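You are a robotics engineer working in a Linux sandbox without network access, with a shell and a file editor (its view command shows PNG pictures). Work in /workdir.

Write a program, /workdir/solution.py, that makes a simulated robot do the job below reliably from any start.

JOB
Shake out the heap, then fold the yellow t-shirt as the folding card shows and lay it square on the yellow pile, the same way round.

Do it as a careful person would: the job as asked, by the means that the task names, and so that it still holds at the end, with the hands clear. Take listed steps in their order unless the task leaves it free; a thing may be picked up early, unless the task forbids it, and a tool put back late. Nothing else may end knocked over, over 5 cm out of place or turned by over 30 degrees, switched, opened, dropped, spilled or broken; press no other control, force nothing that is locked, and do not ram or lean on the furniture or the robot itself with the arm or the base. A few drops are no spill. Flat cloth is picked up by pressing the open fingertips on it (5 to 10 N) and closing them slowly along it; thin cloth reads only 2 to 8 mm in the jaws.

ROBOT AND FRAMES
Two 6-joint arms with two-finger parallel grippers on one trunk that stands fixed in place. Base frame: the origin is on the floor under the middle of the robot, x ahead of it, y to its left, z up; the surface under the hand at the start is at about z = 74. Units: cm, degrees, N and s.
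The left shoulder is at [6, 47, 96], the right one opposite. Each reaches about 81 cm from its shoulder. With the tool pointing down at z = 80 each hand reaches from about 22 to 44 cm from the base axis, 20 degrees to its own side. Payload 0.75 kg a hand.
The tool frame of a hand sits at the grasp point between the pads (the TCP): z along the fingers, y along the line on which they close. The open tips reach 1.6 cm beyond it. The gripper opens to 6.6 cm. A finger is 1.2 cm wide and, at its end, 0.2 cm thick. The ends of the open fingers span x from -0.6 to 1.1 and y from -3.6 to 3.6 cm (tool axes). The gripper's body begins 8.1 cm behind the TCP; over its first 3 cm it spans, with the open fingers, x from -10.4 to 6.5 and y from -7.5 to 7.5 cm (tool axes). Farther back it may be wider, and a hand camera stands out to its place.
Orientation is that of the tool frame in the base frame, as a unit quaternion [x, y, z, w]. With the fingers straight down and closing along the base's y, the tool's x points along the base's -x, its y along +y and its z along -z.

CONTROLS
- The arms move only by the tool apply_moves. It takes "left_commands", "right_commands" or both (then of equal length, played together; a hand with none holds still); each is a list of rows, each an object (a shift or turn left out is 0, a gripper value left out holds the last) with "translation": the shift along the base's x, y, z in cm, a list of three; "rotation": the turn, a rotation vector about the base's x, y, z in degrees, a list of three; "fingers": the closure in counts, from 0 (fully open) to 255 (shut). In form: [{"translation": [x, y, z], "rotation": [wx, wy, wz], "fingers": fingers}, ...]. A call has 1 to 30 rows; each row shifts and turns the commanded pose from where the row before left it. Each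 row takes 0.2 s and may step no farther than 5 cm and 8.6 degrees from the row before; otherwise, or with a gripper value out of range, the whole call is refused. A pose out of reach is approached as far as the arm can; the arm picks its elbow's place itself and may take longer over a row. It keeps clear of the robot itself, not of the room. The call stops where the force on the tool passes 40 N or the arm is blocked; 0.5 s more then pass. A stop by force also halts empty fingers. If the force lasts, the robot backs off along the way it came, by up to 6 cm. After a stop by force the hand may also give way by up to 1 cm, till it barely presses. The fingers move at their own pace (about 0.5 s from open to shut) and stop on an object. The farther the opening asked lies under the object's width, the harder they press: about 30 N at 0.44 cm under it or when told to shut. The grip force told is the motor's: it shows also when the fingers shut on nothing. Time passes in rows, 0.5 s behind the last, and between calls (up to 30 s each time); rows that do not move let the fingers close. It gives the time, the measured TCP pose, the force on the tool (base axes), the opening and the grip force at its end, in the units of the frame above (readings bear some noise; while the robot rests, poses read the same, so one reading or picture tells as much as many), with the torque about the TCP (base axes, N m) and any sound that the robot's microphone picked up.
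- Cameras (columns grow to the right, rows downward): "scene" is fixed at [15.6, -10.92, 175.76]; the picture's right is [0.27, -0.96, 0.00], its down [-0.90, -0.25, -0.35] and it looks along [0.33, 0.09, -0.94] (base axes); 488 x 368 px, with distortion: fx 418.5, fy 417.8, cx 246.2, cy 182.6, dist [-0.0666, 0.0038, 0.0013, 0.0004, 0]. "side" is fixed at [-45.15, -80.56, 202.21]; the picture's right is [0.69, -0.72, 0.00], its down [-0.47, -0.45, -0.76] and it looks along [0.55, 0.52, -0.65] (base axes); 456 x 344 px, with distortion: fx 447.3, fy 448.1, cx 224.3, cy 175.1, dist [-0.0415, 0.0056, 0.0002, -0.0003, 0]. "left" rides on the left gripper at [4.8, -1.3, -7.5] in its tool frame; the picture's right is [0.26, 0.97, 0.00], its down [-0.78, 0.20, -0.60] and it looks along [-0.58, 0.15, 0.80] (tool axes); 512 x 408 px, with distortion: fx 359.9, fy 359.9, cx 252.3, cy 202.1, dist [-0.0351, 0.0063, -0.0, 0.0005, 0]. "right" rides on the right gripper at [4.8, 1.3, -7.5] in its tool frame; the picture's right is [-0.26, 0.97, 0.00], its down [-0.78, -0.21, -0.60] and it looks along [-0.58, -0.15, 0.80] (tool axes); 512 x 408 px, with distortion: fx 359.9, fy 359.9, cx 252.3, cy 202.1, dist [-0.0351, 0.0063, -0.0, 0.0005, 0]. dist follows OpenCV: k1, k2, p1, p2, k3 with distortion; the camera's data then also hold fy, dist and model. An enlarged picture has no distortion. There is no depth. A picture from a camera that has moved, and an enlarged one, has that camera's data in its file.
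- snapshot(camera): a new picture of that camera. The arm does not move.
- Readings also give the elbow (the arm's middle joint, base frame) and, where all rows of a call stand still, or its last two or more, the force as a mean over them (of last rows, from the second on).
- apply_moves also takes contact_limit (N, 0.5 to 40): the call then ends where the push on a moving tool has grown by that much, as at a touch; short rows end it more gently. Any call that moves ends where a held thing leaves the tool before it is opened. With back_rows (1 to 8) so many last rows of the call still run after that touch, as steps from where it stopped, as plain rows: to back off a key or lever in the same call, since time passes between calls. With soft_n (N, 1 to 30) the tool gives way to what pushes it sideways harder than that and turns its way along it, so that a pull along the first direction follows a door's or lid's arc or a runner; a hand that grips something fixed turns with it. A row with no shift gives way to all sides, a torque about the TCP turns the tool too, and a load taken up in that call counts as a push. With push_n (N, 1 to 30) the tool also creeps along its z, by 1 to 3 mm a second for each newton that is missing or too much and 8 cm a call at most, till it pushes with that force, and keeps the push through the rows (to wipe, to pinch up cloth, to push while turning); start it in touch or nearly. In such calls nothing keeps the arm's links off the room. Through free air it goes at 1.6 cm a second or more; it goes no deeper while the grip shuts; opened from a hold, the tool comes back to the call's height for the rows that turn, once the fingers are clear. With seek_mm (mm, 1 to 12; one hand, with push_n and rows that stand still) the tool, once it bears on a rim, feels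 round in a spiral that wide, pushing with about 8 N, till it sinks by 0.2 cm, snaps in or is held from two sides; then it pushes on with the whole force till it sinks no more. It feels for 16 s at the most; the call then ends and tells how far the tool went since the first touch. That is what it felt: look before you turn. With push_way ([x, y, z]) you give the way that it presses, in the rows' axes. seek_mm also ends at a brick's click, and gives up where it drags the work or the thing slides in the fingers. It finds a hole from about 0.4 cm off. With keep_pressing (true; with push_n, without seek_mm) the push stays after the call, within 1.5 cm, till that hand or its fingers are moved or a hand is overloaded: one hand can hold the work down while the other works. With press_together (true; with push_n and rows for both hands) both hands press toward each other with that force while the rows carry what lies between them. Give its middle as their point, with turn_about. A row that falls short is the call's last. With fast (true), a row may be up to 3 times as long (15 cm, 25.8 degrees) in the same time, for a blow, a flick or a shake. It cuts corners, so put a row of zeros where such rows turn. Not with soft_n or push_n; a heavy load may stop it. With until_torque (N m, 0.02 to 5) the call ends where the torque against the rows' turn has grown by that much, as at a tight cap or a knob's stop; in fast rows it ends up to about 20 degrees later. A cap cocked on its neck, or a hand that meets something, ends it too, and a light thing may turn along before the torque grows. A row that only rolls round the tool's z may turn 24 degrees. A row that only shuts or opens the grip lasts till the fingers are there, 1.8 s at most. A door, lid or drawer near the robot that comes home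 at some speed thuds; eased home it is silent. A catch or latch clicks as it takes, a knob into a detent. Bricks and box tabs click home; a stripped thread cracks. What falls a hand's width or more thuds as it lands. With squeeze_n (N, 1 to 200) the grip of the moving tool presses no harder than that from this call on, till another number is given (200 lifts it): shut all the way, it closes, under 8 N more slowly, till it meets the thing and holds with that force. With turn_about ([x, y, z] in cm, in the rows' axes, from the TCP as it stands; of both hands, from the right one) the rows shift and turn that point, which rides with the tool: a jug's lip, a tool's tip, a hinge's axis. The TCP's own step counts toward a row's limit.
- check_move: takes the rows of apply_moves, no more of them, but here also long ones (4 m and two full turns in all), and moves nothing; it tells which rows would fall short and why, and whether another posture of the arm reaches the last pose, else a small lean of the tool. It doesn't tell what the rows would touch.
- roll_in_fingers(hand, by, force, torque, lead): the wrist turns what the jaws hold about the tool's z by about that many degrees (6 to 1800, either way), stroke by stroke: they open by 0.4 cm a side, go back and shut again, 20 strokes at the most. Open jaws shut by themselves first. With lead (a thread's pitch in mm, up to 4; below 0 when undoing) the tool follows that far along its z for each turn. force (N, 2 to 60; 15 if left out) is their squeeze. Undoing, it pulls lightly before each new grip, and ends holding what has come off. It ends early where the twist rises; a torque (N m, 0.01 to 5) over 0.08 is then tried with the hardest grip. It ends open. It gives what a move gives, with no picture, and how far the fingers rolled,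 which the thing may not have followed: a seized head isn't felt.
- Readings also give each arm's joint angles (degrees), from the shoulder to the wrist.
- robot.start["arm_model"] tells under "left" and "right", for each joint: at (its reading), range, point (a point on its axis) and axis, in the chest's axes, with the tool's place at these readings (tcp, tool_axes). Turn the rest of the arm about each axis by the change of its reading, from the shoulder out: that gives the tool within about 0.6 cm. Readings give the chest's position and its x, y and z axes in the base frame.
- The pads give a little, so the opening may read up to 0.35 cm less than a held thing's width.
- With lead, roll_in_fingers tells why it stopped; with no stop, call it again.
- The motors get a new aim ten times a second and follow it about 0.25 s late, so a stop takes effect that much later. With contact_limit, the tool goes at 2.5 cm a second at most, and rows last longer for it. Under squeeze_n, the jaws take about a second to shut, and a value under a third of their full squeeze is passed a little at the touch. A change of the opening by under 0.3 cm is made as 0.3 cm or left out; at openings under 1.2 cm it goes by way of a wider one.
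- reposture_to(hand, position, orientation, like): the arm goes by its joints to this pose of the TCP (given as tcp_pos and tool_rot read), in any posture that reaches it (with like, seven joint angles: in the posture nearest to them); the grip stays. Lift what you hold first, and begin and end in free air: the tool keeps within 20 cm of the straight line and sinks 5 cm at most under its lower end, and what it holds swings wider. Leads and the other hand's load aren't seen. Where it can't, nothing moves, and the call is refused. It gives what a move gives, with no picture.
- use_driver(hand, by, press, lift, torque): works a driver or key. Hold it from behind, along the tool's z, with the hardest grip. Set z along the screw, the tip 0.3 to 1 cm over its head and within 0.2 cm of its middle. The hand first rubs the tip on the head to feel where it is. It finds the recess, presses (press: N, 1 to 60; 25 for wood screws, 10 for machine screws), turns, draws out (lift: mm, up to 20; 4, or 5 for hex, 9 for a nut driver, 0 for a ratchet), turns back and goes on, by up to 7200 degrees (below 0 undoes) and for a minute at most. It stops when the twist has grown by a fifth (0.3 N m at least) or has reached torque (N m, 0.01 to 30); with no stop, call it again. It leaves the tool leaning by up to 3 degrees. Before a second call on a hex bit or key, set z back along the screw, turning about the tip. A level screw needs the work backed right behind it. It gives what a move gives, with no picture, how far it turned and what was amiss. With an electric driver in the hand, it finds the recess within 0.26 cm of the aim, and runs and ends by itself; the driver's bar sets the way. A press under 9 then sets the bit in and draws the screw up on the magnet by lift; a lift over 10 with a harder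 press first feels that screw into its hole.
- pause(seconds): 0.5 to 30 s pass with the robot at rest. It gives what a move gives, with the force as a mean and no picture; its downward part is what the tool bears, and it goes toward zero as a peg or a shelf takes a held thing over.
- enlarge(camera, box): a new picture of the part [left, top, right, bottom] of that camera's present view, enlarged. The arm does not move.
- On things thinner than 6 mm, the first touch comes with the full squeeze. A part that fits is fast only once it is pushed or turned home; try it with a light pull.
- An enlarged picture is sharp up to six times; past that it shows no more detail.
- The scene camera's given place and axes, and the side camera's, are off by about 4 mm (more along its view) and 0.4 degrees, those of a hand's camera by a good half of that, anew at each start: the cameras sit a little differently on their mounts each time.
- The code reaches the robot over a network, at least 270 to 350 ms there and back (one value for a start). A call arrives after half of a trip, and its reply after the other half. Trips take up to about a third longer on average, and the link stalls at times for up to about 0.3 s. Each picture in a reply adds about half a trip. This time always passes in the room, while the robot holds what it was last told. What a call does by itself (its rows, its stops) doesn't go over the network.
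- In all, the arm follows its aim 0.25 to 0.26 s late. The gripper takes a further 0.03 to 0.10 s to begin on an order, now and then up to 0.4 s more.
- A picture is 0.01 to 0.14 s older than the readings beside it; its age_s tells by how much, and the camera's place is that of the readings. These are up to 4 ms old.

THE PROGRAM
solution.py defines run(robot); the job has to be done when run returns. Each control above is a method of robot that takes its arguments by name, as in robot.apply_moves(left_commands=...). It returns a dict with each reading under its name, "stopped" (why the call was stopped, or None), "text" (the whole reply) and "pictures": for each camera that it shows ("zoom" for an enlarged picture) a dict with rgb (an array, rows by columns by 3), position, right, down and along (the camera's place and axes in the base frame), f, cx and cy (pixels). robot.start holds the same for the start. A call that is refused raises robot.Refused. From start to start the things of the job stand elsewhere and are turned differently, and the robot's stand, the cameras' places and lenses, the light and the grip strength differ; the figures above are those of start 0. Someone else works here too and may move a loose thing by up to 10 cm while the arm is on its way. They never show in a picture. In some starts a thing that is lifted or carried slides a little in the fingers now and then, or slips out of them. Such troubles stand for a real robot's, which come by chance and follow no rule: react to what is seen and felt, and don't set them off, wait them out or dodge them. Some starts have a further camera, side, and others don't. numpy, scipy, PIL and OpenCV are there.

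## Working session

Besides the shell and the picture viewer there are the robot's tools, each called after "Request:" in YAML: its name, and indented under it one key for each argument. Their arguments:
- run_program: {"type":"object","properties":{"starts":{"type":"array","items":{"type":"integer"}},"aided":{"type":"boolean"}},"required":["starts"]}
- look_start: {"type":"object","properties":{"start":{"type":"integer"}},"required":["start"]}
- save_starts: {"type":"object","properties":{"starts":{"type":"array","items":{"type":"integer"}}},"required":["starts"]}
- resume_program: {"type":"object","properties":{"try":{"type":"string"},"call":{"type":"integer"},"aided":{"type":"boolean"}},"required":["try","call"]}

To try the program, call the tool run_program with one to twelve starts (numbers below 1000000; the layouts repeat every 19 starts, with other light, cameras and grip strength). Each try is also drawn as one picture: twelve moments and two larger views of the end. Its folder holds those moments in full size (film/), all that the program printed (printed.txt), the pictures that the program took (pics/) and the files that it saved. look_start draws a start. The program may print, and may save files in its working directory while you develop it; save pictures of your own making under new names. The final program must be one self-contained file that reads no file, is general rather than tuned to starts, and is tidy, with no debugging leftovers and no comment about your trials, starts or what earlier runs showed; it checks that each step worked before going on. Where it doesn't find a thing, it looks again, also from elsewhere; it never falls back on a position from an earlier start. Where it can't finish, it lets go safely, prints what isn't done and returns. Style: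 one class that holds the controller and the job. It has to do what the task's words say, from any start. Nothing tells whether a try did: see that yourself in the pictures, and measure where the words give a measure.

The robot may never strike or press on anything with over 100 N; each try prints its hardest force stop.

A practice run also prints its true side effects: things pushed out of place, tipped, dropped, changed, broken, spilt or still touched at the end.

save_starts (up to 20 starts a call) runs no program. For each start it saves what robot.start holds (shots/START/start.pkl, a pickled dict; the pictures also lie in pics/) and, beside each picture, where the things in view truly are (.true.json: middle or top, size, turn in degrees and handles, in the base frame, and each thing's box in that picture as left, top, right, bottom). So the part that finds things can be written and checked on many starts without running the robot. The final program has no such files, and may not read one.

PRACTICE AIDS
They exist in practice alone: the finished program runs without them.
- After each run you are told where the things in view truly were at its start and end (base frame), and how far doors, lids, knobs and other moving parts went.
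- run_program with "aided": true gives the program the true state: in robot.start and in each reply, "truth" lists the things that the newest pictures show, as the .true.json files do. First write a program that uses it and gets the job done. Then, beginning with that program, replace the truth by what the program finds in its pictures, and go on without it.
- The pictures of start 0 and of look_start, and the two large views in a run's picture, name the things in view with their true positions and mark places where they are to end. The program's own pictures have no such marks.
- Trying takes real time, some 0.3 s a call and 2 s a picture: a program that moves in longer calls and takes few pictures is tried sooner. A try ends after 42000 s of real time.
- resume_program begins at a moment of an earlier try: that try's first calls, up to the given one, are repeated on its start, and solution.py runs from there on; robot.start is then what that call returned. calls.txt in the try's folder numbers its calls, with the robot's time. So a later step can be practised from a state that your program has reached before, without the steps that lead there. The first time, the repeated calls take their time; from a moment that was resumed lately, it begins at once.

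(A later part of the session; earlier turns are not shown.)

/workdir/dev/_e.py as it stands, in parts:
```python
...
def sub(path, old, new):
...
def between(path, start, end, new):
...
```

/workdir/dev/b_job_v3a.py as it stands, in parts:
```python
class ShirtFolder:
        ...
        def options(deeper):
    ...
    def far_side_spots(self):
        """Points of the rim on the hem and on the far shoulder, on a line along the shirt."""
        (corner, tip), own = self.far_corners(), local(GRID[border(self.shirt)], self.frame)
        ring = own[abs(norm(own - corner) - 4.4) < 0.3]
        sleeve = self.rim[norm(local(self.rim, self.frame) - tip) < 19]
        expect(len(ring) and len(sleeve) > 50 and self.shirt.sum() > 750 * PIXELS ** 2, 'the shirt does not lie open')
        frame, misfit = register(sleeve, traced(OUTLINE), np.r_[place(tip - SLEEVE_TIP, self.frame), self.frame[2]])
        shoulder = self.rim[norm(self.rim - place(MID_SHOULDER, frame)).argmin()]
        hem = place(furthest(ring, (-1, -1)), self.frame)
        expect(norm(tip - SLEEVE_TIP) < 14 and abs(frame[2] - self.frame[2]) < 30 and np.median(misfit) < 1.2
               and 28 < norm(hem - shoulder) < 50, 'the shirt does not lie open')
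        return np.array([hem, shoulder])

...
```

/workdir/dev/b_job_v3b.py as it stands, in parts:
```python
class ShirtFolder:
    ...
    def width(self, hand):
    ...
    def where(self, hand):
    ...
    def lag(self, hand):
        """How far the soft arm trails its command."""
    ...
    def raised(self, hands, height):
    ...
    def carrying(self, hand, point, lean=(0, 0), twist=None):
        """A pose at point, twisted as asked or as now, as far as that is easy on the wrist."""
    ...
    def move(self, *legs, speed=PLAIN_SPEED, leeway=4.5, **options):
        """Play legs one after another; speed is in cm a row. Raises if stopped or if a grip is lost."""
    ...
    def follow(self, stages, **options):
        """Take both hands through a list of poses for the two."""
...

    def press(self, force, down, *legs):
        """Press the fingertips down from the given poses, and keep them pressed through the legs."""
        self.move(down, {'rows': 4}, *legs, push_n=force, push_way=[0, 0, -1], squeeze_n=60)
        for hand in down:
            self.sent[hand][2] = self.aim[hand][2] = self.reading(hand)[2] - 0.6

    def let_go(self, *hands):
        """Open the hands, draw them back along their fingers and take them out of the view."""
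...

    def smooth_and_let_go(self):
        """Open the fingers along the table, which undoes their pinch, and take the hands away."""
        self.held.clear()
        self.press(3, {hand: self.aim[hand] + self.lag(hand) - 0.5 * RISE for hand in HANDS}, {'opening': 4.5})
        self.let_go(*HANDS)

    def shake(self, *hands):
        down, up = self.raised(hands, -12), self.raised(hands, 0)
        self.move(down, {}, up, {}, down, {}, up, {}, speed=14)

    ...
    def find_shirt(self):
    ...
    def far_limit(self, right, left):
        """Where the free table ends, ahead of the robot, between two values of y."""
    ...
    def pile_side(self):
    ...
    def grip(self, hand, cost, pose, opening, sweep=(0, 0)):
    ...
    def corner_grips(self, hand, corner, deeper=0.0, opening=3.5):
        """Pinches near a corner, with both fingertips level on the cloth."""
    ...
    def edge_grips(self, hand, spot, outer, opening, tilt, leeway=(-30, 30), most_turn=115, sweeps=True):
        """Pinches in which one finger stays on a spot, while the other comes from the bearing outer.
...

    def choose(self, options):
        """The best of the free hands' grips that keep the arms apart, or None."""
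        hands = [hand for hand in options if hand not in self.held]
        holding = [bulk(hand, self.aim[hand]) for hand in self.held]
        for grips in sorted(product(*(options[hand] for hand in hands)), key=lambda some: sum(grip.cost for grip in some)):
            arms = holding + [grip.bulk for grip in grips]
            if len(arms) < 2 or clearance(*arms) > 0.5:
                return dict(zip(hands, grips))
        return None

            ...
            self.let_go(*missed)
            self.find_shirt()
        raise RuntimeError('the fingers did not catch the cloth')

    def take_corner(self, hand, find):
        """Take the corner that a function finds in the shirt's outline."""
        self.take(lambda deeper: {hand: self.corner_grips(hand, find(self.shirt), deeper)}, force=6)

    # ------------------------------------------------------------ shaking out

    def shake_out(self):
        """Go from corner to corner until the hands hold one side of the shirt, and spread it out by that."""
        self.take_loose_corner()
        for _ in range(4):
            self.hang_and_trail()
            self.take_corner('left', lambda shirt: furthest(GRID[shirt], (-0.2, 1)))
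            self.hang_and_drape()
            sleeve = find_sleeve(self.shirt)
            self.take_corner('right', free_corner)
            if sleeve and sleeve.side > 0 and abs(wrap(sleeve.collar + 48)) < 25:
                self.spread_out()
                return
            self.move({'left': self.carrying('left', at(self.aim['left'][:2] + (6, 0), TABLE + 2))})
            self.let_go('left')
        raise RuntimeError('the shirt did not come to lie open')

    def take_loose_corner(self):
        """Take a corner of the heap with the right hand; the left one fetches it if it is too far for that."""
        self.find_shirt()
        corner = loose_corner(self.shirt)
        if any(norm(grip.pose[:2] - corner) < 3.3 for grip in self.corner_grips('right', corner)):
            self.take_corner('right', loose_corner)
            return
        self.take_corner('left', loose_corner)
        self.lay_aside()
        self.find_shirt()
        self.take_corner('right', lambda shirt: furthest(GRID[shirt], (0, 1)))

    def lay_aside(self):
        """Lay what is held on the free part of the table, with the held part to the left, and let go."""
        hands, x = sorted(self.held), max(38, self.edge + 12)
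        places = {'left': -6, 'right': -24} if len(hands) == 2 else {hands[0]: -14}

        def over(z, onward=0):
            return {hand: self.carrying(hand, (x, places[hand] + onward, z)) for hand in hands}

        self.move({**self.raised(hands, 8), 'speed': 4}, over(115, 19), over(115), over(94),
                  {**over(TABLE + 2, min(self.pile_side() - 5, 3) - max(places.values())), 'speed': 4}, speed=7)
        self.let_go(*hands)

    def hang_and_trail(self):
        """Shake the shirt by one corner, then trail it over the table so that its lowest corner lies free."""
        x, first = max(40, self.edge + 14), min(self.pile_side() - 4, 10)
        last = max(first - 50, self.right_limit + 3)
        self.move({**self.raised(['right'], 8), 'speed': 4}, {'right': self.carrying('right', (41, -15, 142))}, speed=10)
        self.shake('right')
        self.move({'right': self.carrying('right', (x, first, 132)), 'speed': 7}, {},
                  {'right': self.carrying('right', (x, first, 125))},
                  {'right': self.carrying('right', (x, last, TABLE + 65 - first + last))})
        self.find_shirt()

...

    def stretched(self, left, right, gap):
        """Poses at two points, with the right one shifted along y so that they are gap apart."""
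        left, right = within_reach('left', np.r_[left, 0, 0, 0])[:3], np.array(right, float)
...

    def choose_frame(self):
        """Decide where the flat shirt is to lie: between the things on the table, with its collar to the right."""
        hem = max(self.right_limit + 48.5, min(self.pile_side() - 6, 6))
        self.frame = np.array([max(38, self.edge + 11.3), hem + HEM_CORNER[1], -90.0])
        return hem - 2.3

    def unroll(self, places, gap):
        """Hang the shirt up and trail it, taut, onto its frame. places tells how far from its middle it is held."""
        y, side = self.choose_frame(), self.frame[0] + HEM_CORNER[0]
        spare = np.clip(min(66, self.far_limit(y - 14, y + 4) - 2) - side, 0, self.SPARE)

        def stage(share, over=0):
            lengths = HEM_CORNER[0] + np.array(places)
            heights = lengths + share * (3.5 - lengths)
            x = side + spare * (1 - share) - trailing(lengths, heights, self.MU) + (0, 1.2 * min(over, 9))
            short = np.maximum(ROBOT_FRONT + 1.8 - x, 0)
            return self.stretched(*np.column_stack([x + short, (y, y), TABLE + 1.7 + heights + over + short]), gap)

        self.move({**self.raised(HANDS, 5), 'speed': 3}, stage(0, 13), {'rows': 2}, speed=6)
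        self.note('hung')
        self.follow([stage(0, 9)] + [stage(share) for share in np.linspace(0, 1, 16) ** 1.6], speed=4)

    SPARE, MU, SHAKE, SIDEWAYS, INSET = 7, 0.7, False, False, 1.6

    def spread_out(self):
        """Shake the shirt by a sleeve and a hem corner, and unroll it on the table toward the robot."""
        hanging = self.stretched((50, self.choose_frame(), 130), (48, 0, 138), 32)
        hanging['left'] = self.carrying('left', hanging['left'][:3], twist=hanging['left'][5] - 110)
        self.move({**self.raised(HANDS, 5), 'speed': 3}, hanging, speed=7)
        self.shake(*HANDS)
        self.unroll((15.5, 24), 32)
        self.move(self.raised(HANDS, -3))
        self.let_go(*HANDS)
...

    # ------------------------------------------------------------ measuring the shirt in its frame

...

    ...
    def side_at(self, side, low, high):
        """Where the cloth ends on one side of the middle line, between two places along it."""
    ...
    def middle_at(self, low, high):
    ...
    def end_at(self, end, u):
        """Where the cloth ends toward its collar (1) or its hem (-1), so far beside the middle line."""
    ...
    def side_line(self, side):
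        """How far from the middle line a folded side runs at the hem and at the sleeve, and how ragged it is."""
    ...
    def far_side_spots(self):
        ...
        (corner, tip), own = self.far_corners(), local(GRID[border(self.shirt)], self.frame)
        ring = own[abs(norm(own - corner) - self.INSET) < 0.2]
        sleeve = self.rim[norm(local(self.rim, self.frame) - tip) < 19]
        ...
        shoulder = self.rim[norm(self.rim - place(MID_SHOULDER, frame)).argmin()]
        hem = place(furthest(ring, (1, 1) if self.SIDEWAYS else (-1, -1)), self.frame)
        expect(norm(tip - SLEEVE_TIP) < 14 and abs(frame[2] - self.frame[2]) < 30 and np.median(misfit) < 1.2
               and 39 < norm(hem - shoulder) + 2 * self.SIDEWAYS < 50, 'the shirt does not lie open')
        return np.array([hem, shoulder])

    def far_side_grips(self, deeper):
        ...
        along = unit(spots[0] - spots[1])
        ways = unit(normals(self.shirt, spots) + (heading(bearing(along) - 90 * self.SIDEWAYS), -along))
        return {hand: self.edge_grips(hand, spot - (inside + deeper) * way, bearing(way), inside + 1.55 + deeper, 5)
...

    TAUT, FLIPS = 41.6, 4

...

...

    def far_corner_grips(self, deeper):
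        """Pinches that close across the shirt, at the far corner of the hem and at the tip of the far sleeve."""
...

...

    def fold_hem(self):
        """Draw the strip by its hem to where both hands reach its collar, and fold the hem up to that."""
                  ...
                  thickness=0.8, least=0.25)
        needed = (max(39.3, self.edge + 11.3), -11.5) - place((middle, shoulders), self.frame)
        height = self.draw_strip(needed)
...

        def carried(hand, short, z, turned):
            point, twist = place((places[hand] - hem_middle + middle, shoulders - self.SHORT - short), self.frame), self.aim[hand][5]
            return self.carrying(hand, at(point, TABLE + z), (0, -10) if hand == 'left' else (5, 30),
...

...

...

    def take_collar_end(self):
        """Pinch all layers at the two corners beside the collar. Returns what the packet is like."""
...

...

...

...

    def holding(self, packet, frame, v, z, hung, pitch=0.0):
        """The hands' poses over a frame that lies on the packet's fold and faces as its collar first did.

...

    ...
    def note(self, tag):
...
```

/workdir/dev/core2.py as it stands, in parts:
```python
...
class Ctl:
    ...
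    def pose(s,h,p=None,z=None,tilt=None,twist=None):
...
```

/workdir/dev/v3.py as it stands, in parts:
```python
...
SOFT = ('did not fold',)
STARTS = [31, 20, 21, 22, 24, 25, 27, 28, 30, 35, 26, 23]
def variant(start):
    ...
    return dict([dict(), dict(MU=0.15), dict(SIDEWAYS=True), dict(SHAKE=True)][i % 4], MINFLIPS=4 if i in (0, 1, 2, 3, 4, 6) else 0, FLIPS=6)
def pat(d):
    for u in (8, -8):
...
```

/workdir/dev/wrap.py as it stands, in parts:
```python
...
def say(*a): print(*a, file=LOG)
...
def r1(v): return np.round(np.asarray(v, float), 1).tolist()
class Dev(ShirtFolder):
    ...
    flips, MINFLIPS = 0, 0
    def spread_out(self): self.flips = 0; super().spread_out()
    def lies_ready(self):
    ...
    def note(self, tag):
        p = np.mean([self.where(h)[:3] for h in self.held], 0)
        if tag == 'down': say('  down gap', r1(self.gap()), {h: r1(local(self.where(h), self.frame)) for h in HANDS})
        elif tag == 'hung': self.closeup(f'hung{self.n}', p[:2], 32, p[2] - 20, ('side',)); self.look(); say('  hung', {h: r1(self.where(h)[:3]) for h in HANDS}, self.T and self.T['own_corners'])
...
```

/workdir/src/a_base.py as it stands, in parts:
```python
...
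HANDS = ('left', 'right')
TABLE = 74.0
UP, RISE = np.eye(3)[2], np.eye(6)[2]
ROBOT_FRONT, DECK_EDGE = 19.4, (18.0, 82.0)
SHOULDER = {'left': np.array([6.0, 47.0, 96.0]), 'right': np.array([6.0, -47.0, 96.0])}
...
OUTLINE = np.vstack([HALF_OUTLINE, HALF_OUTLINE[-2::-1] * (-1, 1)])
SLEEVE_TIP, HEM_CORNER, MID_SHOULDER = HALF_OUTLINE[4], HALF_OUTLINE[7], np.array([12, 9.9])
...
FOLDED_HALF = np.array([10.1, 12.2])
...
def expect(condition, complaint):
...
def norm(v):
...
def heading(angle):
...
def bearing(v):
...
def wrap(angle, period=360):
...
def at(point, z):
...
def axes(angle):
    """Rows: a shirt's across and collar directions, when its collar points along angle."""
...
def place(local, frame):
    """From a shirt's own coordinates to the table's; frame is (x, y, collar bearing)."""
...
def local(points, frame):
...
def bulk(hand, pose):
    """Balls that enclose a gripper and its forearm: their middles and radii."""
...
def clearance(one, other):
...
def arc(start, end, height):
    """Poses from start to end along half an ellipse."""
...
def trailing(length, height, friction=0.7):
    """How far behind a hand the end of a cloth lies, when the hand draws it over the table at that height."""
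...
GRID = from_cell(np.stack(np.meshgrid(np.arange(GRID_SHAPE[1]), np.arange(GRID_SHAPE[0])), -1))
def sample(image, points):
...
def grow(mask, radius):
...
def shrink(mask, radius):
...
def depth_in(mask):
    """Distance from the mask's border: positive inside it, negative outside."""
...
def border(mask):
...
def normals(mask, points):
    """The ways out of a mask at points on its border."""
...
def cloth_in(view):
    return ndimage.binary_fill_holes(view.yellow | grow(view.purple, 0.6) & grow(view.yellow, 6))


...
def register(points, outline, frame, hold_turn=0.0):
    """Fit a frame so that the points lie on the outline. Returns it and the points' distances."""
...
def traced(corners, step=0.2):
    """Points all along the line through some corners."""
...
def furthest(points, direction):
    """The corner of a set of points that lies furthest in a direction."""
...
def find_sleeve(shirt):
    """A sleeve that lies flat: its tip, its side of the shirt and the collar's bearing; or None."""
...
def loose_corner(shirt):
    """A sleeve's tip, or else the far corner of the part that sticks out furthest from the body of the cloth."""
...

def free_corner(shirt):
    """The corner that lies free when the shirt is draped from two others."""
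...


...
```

View /workdir/tmp/a.png

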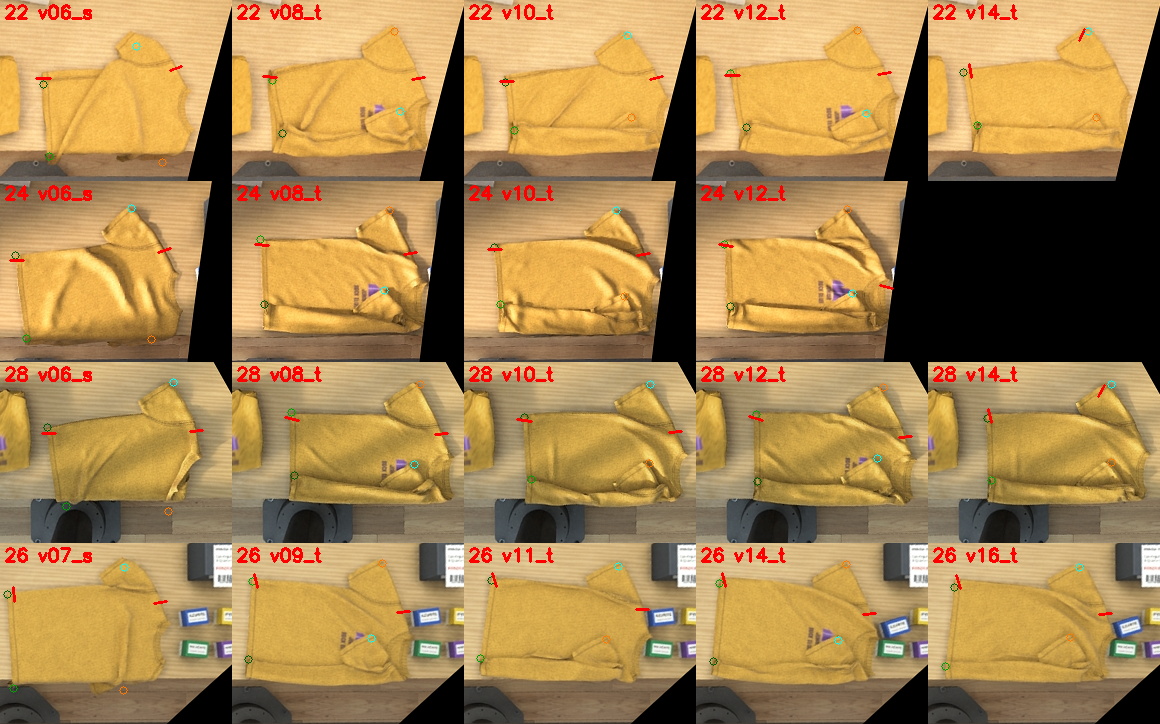

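```bash
cd /workdir; cat dev/_e.py; cat > tmp/e.py <<'E'
exec(open('/workdir/dev/_e.py').read())
sub(A,"""    return ndimage.binary_fill_holes(view.yellow | grow(view.purple, 0.6) & grow(view.yellow, 6))
""","""    return ndimage.binary_fill_holes(shrink(grow(view.yellow, 0.4), 0.4) | grow(view.purple, 0.6) & grow(view.yellow, 6))
""")
sub(B,"""    def press(self, force, down, *legs):
        \"\"\"Press the fingertips down from the given poses, and keep them pressed through the legs.\"\"\"
        self.move(down, {'rows': 4}, *legs, push_n""","""    def press(self, force, down, *legs):
        \"\"\"Press the fingertips down from the given poses, and keep them pressed through the legs.\"\"\"
        self.move(down, {'rows': 4}, *legs, push_n""")
between(B,"    def smooth_and_let_go(self):","    def shake(",'''    def smooth_and_let_go(self, *hands):
        """Open the fingers along the table, which undoes their pinch, and take the hands away."""
        self.held -= set(hands)
        self.press(3, {hand: self.aim[hand] + self.lag(hand) - 0.5 * RISE for hand in hands}, {'opening': 4.5})
        self.let_go(*hands)

''')
between(B,"    def choose(self, options):","    # ------------------------------------------------------------ shaking out",'''    def nearest_grips(self, hand, corner, deeper=0.0):
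        """Pinches at a corner, or else as near to it as the hand can get."""
        rim = GRID[border(self.shirt)][::15]
        for point in [corner, *rim[norm(rim - corner).argsort()]]:
            grips = list(self.corner_grips(hand, point, deeper))
            if self.choose({hand: grips}):
                return grips
        return []

    def choose(self, options):
        """The best of the hands' grips that keep the arms apart, or None."""
        holding = [bulk(hand, self.aim[hand]) for hand in self.held]
        for grips in sorted(product(*options.values()), key=lambda some: sum(grip.cost for grip in some)):
            arms = holding + [grip.bulk for grip in grips]
            if len(arms) < 2 or clearance(*arms) > 0.5:
                return dict(zip(options, grips))
        return None

    def pinch(self, grips, force, thickness):
        """Press the open fingertips on the cloth and close them along it."""
        def above(height):
            return {hand: grip.pose + grip.opening / 2 * grip.sweep + height * RISE for hand, grip in grips.items()}

        def stroke(share):
            return {'opening': {hand: max(grip.opening * (1 - share), 1.3) * (share < 1) for hand, grip in grips.items()},
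                    **{hand: down[hand] - (min(share + 0.2, 1) * grip.opening / 2 + 0.08 * force) * grip.sweep
                       - self.SINK * share * grip.opening * RISE for hand, grip in grips.items()}}

        self.move({**above(12), 'opening': {hand: grip.opening for hand, grip in grips.items()}, 'speed': 12}, {},
                  {**above(1.8 + thickness), 'speed': 3.5})
        down = {hand: self.aim[hand] + self.lag(hand) - (1.2 + 0.7 * thickness) * RISE for hand in grips}
        sweeping = any(grip.sweep.any() for grip in grips.values())
        strokes = [{'rows': 3}, *map(stroke, (0.2, 0.45, 0.7, 1))] if sweeping else []
        self.press(force, down, *strokes, {'opening': 0})

    SINK = 0.11

    def take(self, options, force=7, thickness=0.3, least=0.15):
        """Pinch the cloth till the fingers read the least width; after a miss, look again and reach further in."""
        for deeper in (0, 0.4, 0.8):
            grips = self.choose(options(deeper))
            expect(grips, 'a part of the shirt is out of reach')
            self.pinch(grips, force, thickness)
            if all(least * (1 - 0.6 * deeper) < self.width(hand) < 2.2 for hand in grips):
                self.held |= set(grips)
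                return
            self.smooth_and_let_go(*grips)
            self.find_shirt()
        raise RuntimeError('the fingers did not catch the cloth')

    def take_corner(self, hand, find):
        """Take the corner that a function finds in the shirt's outline. Returns whether the hand got near it."""
        self.take(lambda deeper: {hand: self.nearest_grips(hand, find(self.shirt), deeper)}, force=6)
        return norm(self.aim[hand][:2] - find(self.shirt)) < 6

''')
between(B,"    def shake_out(self):","    def lay_aside(self):",'''    def shake_out(self):
        """Go from corner to corner until the hands hold one side of the shirt, and spread it out by that."""
        self.take_loose_corner()
        for _ in range(4):
            self.hang_and_trail(65)
            self.take_corner('left', trailing_corner)
            self.hang_and_drape()
            sleeve = find_sleeve(self.shirt)
            if self.take_corner('right', free_corner) and sleeve and sleeve.side > 0 and abs(wrap(sleeve.collar + 48)) < 25:
                self.spread_out()
                return
            self.move({'left': self.carrying('left', at(self.aim['left'][:2] + (6, 0), TABLE + 2))})
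            self.let_go('left')
        raise RuntimeError('the shirt did not come to lie open')

    def take_loose_corner(self):
        """Take a corner of the heap with the right hand; the left one fetches it if it is too far for that."""
        self.find_shirt()
        corner = loose_corner(self.shirt)
        left, right = (min((norm(grip.pose[:2] - corner) for grip in self.nearest_grips(hand, corner)), default=99)
                       for hand in HANDS)
        if right <= max(left, 3.3):
            self.take_corner('right', loose_corner)
            return
        self.take_corner('left', loose_corner)
        self.lay_aside()
        self.find_shirt()
        self.take_corner('right', lambda shirt: furthest(GRID[shirt], (0, 1)))

''')
between(B,"    def hang_and_trail(self):","    def stretched(",'''    def hang_and_trail(self, length):
        """Shake the shirt by one corner, then trail it over the table so that its lowest corner lies free.

        length is how far it hangs down at most; if it turns out to be much shorter, it is trailed once more.
        """
        x, first = max(40, self.edge + 14), min(self.pile_side() - 4, 10)
        last = max(first - length + 15, self.right_limit + 3)
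        self.move({**self.raised(['right'], 8), 'speed': 4}, {'right': self.carrying('right', (41, -15, TABLE + length + 3))},
                  speed=10)
        self.shake('right')
        self.move({'right': self.carrying('right', (x, first, TABLE + length - 7)), 'speed': 7}, {},
                  {'right': self.carrying('right', (x, first, TABLE + length - 14))},
                  {'right': self.carrying('right', (x, last, TABLE + length - first + last))})
        self.find_shirt()
        corner = trailing_corner(self.shirt)
        if norm(corner - SHOULDER['left'][:2]) > 68 and length > 45:
            self.hang_and_trail(max(length - max(first - 6 - corner[1], 8), 38))

    def hang_and_drape(self):
        """Shake the shirt by two opposite corners and drape it so that a third lies free."""
        gap = np.clip(self.gap() + 6, 30, 49.5)
        y = min(self.pile_side() - 3, max(8, self.right_limit + 55))

        def both(x, z, slack=0):
            return {'left': self.carrying('left', (x, y, z)), 'right': self.carrying('right', (x, y - gap + slack, z))}

        start = min(max(62, self.edge + 36), self.far_limit(y - gap + 10, y + 5) - 4)
        self.move({**self.raised(['left'], 6), 'speed': 3}, both(44, 100), both(46, 124), speed=8)
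        self.shake(*HANDS)
        self.move(both(start, 109), both(self.edge + 6, 90), both(self.edge + 5.5, TABLE + 3, 2))
        self.let_go('right')
        self.find_shirt()

''')
between(B,"    def choose_frame(self):","    # ------------------------------------------------------------ measuring",'''    def choose_frame(self):
        """Decide where the flat shirt is to lie: between the things on the table, with its collar to the right.

        Returns the y along which the left hand carries the hem, and the x up to which the table is free there.
        """
        hem = max(min(self.right_limit + 53, self.pile_side() - 4), self.right_limit + 49, min(self.pile_side() - 6, 6))
        far = self.far_limit(hem - 16, hem + 2)
        self.frame = np.array([max(self.edge + 12.3, min(38.5, far - 22)), hem + HEM_CORNER[1], -90.0])
        return hem - 2, far

    def spread_out(self):
        """Shake the shirt by a sleeve and a hem corner, and unroll it on the table toward the robot."""
        (y, far), way = self.choose_frame(), heading(175)
        ends = place([(-12.5, -33), (-22, 0)], self.frame)

        def stage(rest, lift=0, back=0):
            hanging = np.maximum(rest + (ends - ends[1]) @ way, 0)[:, None]
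            left, right = np.hstack([ends - way * (hanging + 6 * min(rest / 22, 1) - back), TABLE + 1.7 + hanging + lift])
            left[0] = min(left[0], 61, far - 3)
            return self.stretched(left, right + max(ROBOT_FRONT + 1.5 - right[0], 0) * np.array([1, 0, 1.5]), 32)

        high = stage(49, 13, 24)
        high['left'] = self.carrying('left', high['left'][:3], twist=high['left'][5] - 110)
        self.move({**self.raised(HANDS, 5), 'speed': 3}, high, speed=7)
        self.shake(*HANDS)
        self.move(stage(49, 5), {'rows': 2}, speed=4)
        self.follow([stage(rest) for rest in np.linspace(49, 0, 25)], speed=4)
        self.let_go(*HANDS)
        self.find_shirt()

''')
sub(B,"""        ring = own[abs(norm(own - corner) - self.INSET) < 0.2]""","""        ring = own[abs(norm(own - corner) - 1.6) < 0.2]""")
sub(B,"furthest(ring, (1, 1) if self.SIDEWAYS else (-1, -1))","furthest(ring, (-1, -1))")
sub(B,"norm(hem - shoulder) + 2 * self.SIDEWAYS <","norm(hem - shoulder) <")
sub(B,"(heading(bearing(along) - 90 * self.SIDEWAYS), -along))","(along, -along))")
between(B,"    TAUT, FLIPS = 41.6, 4","    def far_corner_grips(",'''    FLIPS, SPARE, OUT = 4, 7, 2.3

    def turn_over(self):
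        """Lift the far side by its hem and its shoulder, shake the shirt and trail it, taut, toward the robot.

        The side by which it is held, with its sleeve, is folded in at the end.
        """
        self.take(self.far_side_grips)
        (y, far), gap = self.choose_frame(), np.clip(41.6, self.gap() - 0.3, self.gap() + 4)
        side, lengths = self.frame[0] + HEM_CORNER[0] + self.OUT, HEM_CORNER[0] + np.array([15.2, 11.7])
        spare = np.clip(min(67, far - 2) - side, 0, self.SPARE)

        def stage(share, over=0):
            heights = lengths + share * (3.5 - lengths)
            x = side + spare * (1 - share) - trailing(lengths, heights) + (0, 1.2 * min(over, 9))
            return self.stretched(*np.column_stack([x, (y, y), TABLE + 1.7 + heights + over]), gap)

        self.move({**self.raised(HANDS, 5), 'speed': 3}, self.stretched((50, y, 129), (50, 0, 125.5), gap), speed=7)
        self.shake(*HANDS)
        self.move(stage(0, 13), {'rows': 2}, speed=6)
        self.follow([stage(0, 9)] + [stage(share) for share in np.linspace(0, 1, 16) ** 1.6], speed=4)
        self.find_shirt()
        self.fit_frame(2)
        inward = np.clip((-3.1, -6.8) - local([self.aim[hand] for hand in HANDS], self.frame)[:, 0], -2.5, 14)
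        ends = self.stretched(*(at(self.aim[hand][:2] + (x, 0), TABLE + 1.7) for hand, x in zip(HANDS, inward)), gap)
        self.move({hand: arc(self.aim[hand], ends[hand], 1.8) for hand in HANDS}, speed=3)
        self.note('down')
        self.smooth_and_let_go(*HANDS)
        self.find_shirt()

    def fit_frame(self, beyond):
        """Fit the frame to the outline beyond a line along the shirt. Returns whether that is a flat shirt's."""
        frame = self.frame
        for _ in range(2):
            u, v = local(self.rim, frame).T
            expect((u > beyond).sum() > 100, 'the shirt does not lie open')
            frame, _ = register(self.rim[(u > beyond) & ((u < 15) | (v < -10))], traced(OUTLINE), frame)
        own = local(self.rim, frame)
        misfit = cKDTree(traced(OUTLINE)).query(own[own[:, 0] > beyond])[0]
        corners = sample(depth_in(self.shirt), place([HEM_CORNER, SLEEVE_TIP], frame))
        self.misfit = np.r_[np.percentile(misfit, [50, 80, 92, 100]), corners], frame
        if np.median(misfit) > 0.8 or abs(frame[2] - self.frame[2]) > 10:
            return False
        self.frame = frame
        return np.percentile(misfit, 92) < self.MISFIT and corners.min() > -2.2

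    def lies_ready(self):
        """Whether the shirt lies flat and with its near side in."""
        if not self.fit_frame(-6):
            return False
        line, ragged = self.side_line(-1)
        return (abs(line - FOLDED_HALF[0]) < (2.3, 1.7)).all() and ragged < 1.5

    MISFIT = 1.45

''')
between(B,"    def fold_hem(self):","        needed = (max(39.3",'''    HEMBITE = 2.6, 4.2

    def hem_grips(self, deeper):
        """Pinches that sweep up all layers of the hem, near the strip's two sides."""
        places = [self.side_at(side, -33, -28) - 2.1 * side for side in (1, -1)]
        return {hand: self.edge_grips(hand, place((u, self.end_at(-1, u) + self.HEMBITE[0] + deeper), self.frame),
                                      self.frame[2] + 180, self.HEMBITE[1] + deeper, 7, (-20, 60)) for hand, u in zip(HANDS, places)}

    def fold_hem(self):
        """Draw the strip by its hem to where both hands reach its collar, and fold the hem up to that."""
        self.take(self.hem_grips, force=8, thickness=0.8, least=0.27)
        rim = self.rim[local(self.rim, self.frame)[:, 1] > -4]
        collar_end = local(rim, self.frame), normals(self.shirt, rim) @ axes(self.frame[2]).T
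        middle, hem_middle = self.middle_at(-2, 7), self.middle_at(-33, -28)
        shoulders = (self.end_at(1, middle - 8.6) + self.end_at(1, middle + 8.6)) / 2
        places = {hand: local(self.aim[hand], self.frame)[0] for hand in HANDS}
''')
sub(B,"shoulders - self.SHORT - short)","shoulders - self.SHORT - self.HEMBITE[0] + 2.6 - short)")
between(B,"    def take_collar_end(self):","    def holding(",'''    def collar_grips(self, deeper):
        """Pinches that sweep up all layers of the packet at the two corners beside the collar."""
        fold, collar = self.ends()
        middle = self.middle_at(fold + 3, collar - 6)
        shoulders = (self.end_at(1, middle - 8) + self.end_at(1, middle + 8)) / 2
        grips = {}
        for hand, side, outer, tilt in zip(HANDS, (-1, 1), (-38, 45), (11, 8)):
            u = self.side_at(side, collar - 9, collar - 3) - 3.25 * side
            sweep = partial(self.edge_grips, hand, place((u, shoulders - self.BITE - deeper), self.frame), self.frame[2] + outer, 6.4)
            grips[hand] = list(sweep(tilt, (-12, 12), 66)) or sweep(tilt / 2, (-24, 24), 80)
        return grips

    def take_collar_end(self):
        """Take the packet by its collar end. Returns what it is like."""
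        self.take(self.collar_grips, force=10, thickness=2, least=0.45)
        fold, collar = self.ends()
        near, far = (self.side_at(side, collar - 9, collar - 3) for side in (-1, 1))
        frame = np.r_[place((self.middle_at(fold + 3, collar - 6), fold), self.frame), self.frame[2]]
        held = {hand: np.r_[self.where(hand)[:3], self.aim[hand][3:]] for hand in HANDS}
        return SimpleNamespace(frame=frame, grips=held, length=collar - fold, half_width=(far - near) / 2,
                               hang=np.mean([local(grip, frame)[1] for grip in held.values()]))

    WIDER, LAND, ONWARD, SHORT, BITE = -0.8, -0.5, 0.0, 4.7, 4.8

''')
sub(A,'''def free_corner(shirt):''','''def trailing_corner(shirt):
    """The corner that hung lowest, when the shirt has been trailed to the right."""
    return furthest(GRID[shirt], (-0.2, 1))


def free_corner(shirt):''')
sub(W,"""        if tag == 'down': say('  down gap', r1(self.gap()), {h: r1(local(self.where(h), self.frame)) for h in HANDS})""",
"""        if tag == 'down': say('  down gap', r1(self.gap()), {h: r1(local(self.where(h), self.frame)) for h in HANDS}, 'frame', r1(self.frame), 'misfit', r1(self.misfit[0]))""")
sub(W,"""    def spread_out(self): self.flips""","""    def choose_frame(self):
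        r = super().choose_frame(); say('  plan', r1(self.frame), r1(r)); return r
    def spread_out(self): self.flips""")
E
python tmp/e.py && cat dev/build.sh && sed -n 1,200p dev/mock2.py
```

```text
import re
def sub(path, old, new):
    s = open(path).read(); assert s.count(old) == 1, (s.count(old), old); open(path, 'w').write(s.replace(old, new))
def between(path, start, end, new):
    s = open(path).read(); assert s.count(start) == 1, (s.count(start), start); i = s.index(start); j = s.index(end, i + 1)
    open(path, 'w').write(s[:i] + new + s[j:])
A, B, W = '/workdir/src/a_base.py', '/workdir/src/b_job.py', '/workdir/dev/wrap.py'
#!/bin/bash
cd /workdir && cat src/a_base.py src/b_job.py dev/wrap.py dev/$1.py > solution.py && python -m py_compile solution.py && echo built $1
"""Dry run with drawn cloth: catches plain errors in the motion code."""
import sys,os,pickle,numpy as np,cv2
sys.path.insert(0,'/workdir/dev'); from mock import Mock; from geo import load_pic
k=int(sys.argv[1]); d=f'/workdir/tmp/mock/start{k}'; os.makedirs(d,exist_ok=True); os.chdir(d)
sys.path.insert(0,'/workdir'); import solution as S
class M(Mock):
    def __init__(s,k):
        super().__init__(k); s.base=load_pic(f'/workdir/runs/008_start{k}/pics/002_scene.png'); s.r['text']=''; s.r['stopped']=None
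    def snapshot(s,camera): return {'pictures':{camera:s.base if camera=='scene' else s.start['pictures'][camera]},'stopped':None,'text':''}
m=M(k)
def fill(poly):
    im=np.zeros(S.GRID_SHAPE,np.uint8); cv2.fillPoly(im,[S.to_cell(poly).round().astype(np.int32)],1); return im>0
look0=S.ShirtFolder.look; st={'far':0,'hem':0}
def look(f):
    keep=f.pile; look0(f); ph=f.phase; poly=None
    if keep is not None: f.pile=keep
    if ph=='hang_and_trail':
        r=f.where('right')[:2]; poly=r+np.array([(5,0),(8,30),(0,48),(-8,30),(-5,0)])
    elif ph=='hang_and_drape':
        l=f.where('left')[:2]; poly=l+(S.OUTLINE-(19,-28))@S.axes(312)
    elif ph=='spread_out': poly=S.place(S.OUTLINE,f.frame)
    elif ph=='turn_over': poly=S.place(np.maximum(S.OUTLINE,(-10.1,-99)),f.frame); f.view.purple[:]=False
    elif ph=='fold_far_side': poly=S.place(np.clip(S.OUTLINE,(-10.1,-99),(10.1,99)),f.frame)
    elif ph=='fold_hem':
        if f.held and f.aim['left'][2]>84: poly=S.place(np.clip(S.OUTLINE,(-10.1,-20),(10.1,99))-(0,18),f.frame); f.view.yellow[:]=False
        else: poly=S.place(np.clip(S.OUTLINE,(-10.1,-12),(10.1,99)),f.frame)
    elif ph in('make_room','fetch_pile','return_pile','stack'): f.shirt,f.rim=st['shirt']
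    if poly is not None: f.shirt=fill(poly); f.rim=S.GRID[S.border(f.shirt)]; st['shirt']=f.shirt,f.rim
S.ShirtFolder.look=look
S.ShirtFolder.width=lambda f,h: max(f.state[h+'_gripper_width'],.6)
S.run(m)
```

```bash
cd /workdir; cat > tmp/e.py <<'E'
exec(open('/workdir/dev/_e.py').read())
sub(B,"max(self.edge + 12.3, min(38.5, far - 22))","max(self.edge + 12.3, np.clip(far - 22, 35.5, 38.5))")
between('/workdir/dev/v3.py',"STARTS =","def pat(",'''STARTS = [19, 29, 33, 34, 37, 23, 30, 25, 26, 31, 24, 21]
def variant(start):
    i = STARTS.index(start) if start in STARTS else 0
    return dict(HEMBITE=[(2.6, 4.2), (3.1, 5.0)][i % 2], SHORT=[4.7, 4.1][i // 2 % 2])
''')
E
python tmp/e.py; dev/build.sh v3; for k in 0 4 9 17; do (timeout 280 python dev/mock2.py $k > tmp/err$k.txt 2>&1 &) ; [ $k = 4 ] && sleep 45; done; sleep 50; for k in 0 4 9 17; do echo "#$k"; tail -3 tmp/err$k.txt; grep -E '^== end|!!|plan|down gap|Error' tmp/mock/start$k/log.txt | cut -c1-200; done
```

```text
built v3
#0
  plan [38.5, -29.0, -90.0] [4.0, 65.0]
  plan [38.5, -29.0, -90.0] [4.0, 65.0]
  down gap 41.6 {'left': [-3.1, -33.0], 'right': [-6.8, 8.5]} frame [38.6, -29.0, -90.1] misfit [0.1, 0.1, 0.1, 0.2, 0.1, -0.1]
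  plan [38.5, -29.0, -90.0] [4.0, 65.0]
  down gap 41.6 {'left': [-3.1, -33.0], 'right': [-6.8, 8.5]} frame [38.6, -29.0, -90.1] misfit [0.1, 0.1, 0.1, 0.2, 0.1, -0.1]
== end call 208 wall 10 t 306.3
#4
!! AGAIN the shirt did not come to lie open
  plan [36.0, -26.6, -90.0] [6.4, 58.0]
  plan [36.0, -26.6, -90.0] [6.4, 58.0]
  down gap 41.6 {'left': [-3.1, -33.0], 'right': [-6.8, 8.5]} frame [36.0, -26.6, -90.0] misfit [0.1, 0.1, 0.1, 0.2, 0.1, 0.1]
  plan [36.0, -26.6, -90.0] [6.4, 58.0]
  down gap 41.6 {'left': [-3.1, -33.0], 'right': [-6.8, 8.5]} frame [36.0, -26.6, -90.0] misfit [0.1, 0.1, 0.1, 0.2, 0.1, 0.1]
== end call 284 wall 16 t 491.4
#9
  plan [41.8, -33.9, -90.0] [-0.9, 76.4]
  plan [41.8, -33.9, -90.0] [-0.9, 76.4]
  down gap 41.6 {'left': [-3.1, -32.9], 'right': [-6.8, 8.5]} frame [41.8, -33.8, -90.0] misfit [0.1, 0.1, 0.1, 0.2, 0.1, 0.1]
  plan [41.8, -33.9, -90.0] [-0.9, 76.4]
  down gap 41.6 {'left': [-3.1, -32.9], 'right': [-6.8, 8.5]} frame [41.8, -33.8, -90.0] misfit [0.1, 0.1, 0.1, 0.2, 0.1, 0.1]
== end call 220 wall 11 t 337.8
#17
  plan [38.5, -25.4, -90.0] [7.6, 65.2]
  plan [38.5, -25.4, -90.0] [7.6, 65.2]
  down gap 41.6 {'left': [-3.1, -33.0], 'right': [-6.8, 8.5]} frame [38.6, -25.4, -90.1] misfit [0.1, 0.1, 0.1, 0.2, 0.1, -0.1]
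  plan [38.5, -25.4, -90.0] [7.6, 65.2]
  down gap 41.6 {'left': [-3.1, -33.0], 'right': [-6.8, 8.5]} frame [38.6, -25.4, -90.1] misfit [0.1, 0.1, 0.1, 0.2, 0.1, -0.1]
== end call 208 wall 11 t 304.9
```

```bash
cd /workdir; grep -E '^==|!!|sleeve|pinch' tmp/mock/start4/log.txt | head -30 | cut -c1-200
```

```text
== survey call 0 wall 0 t 0.0
== calibrate call 2 wall 0 t 2.1
== take_loose_corner call 104 wall 3 t 97.1
  sleeve None 0.04
  sleeve None 0.04
  pinch {'right': [42.2, 7.4, 74.0, 11.4, 16.4, 55.3]} [3.5]
  sleeve None 0.04
== hang_and_trail call 107 wall 4 t 102.3
  pinch {'left': [40.0, 4.6, 74.0, 0.0, -0.0, -1.0]} [3.5]
== hang_and_drape call 113 wall 4 t 119.4
  sleeve ([10.9, -40.5], -1, np.float64(312.0)) 0.08
  sleeve ([10.9, -40.5], -1, np.float64(312.0)) 0.07
  pinch {'right': [25.4, -38.2, 74.0, 0.0, -0.0, -58.6]} [3.5]
  sleeve ([10.9, -40.5], -1, np.float64(312.0)) 0.07
== hang_and_trail call 124 wall 5 t 144.0
  pinch {'left': [40.0, 4.6, 74.0, 0.0, -0.0, -1.0]} [3.5]
== hang_and_drape call 130 wall 5 t 161.3
  sleeve ([10.9, -40.5], -1, np.float64(312.0)) 0.07
  sleeve ([10.9, -40.5], -1, np.float64(312.0)) 0.07
  pinch {'right': [25.4, -38.2, 74.0, 0.0, -0.0, -58.6]} [3.5]
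  sleeve ([10.9, -40.5], -1, np.float64(312.0)) 0.07
== hang_and_trail call 141 wall 6 t 185.3
  pinch {'left': [40.0, 4.6, 74.0, 0.0, -0.0, -1.0]} [3.5]
== hang_and_drape call 147 wall 6 t 202.6
  sleeve ([10.9, -40.5], -1, np.float64(312.0)) 0.07
  sleeve ([10.9, -40.5], -1, np.float64(312.0)) 0.07
  pinch {'right': [25.4, -38.2, 74.0, 0.0, -0.0, -58.6]} [3.5]
  sleeve ([10.9, -40.5], -1, np.float64(312.0)) 0.07
== hang_and_trail call 158 wall 7 t 226.6
  pinch {'left': [40.0, 4.6, 74.0, 0.0, -0.0, -1.0]} [3.5]
```

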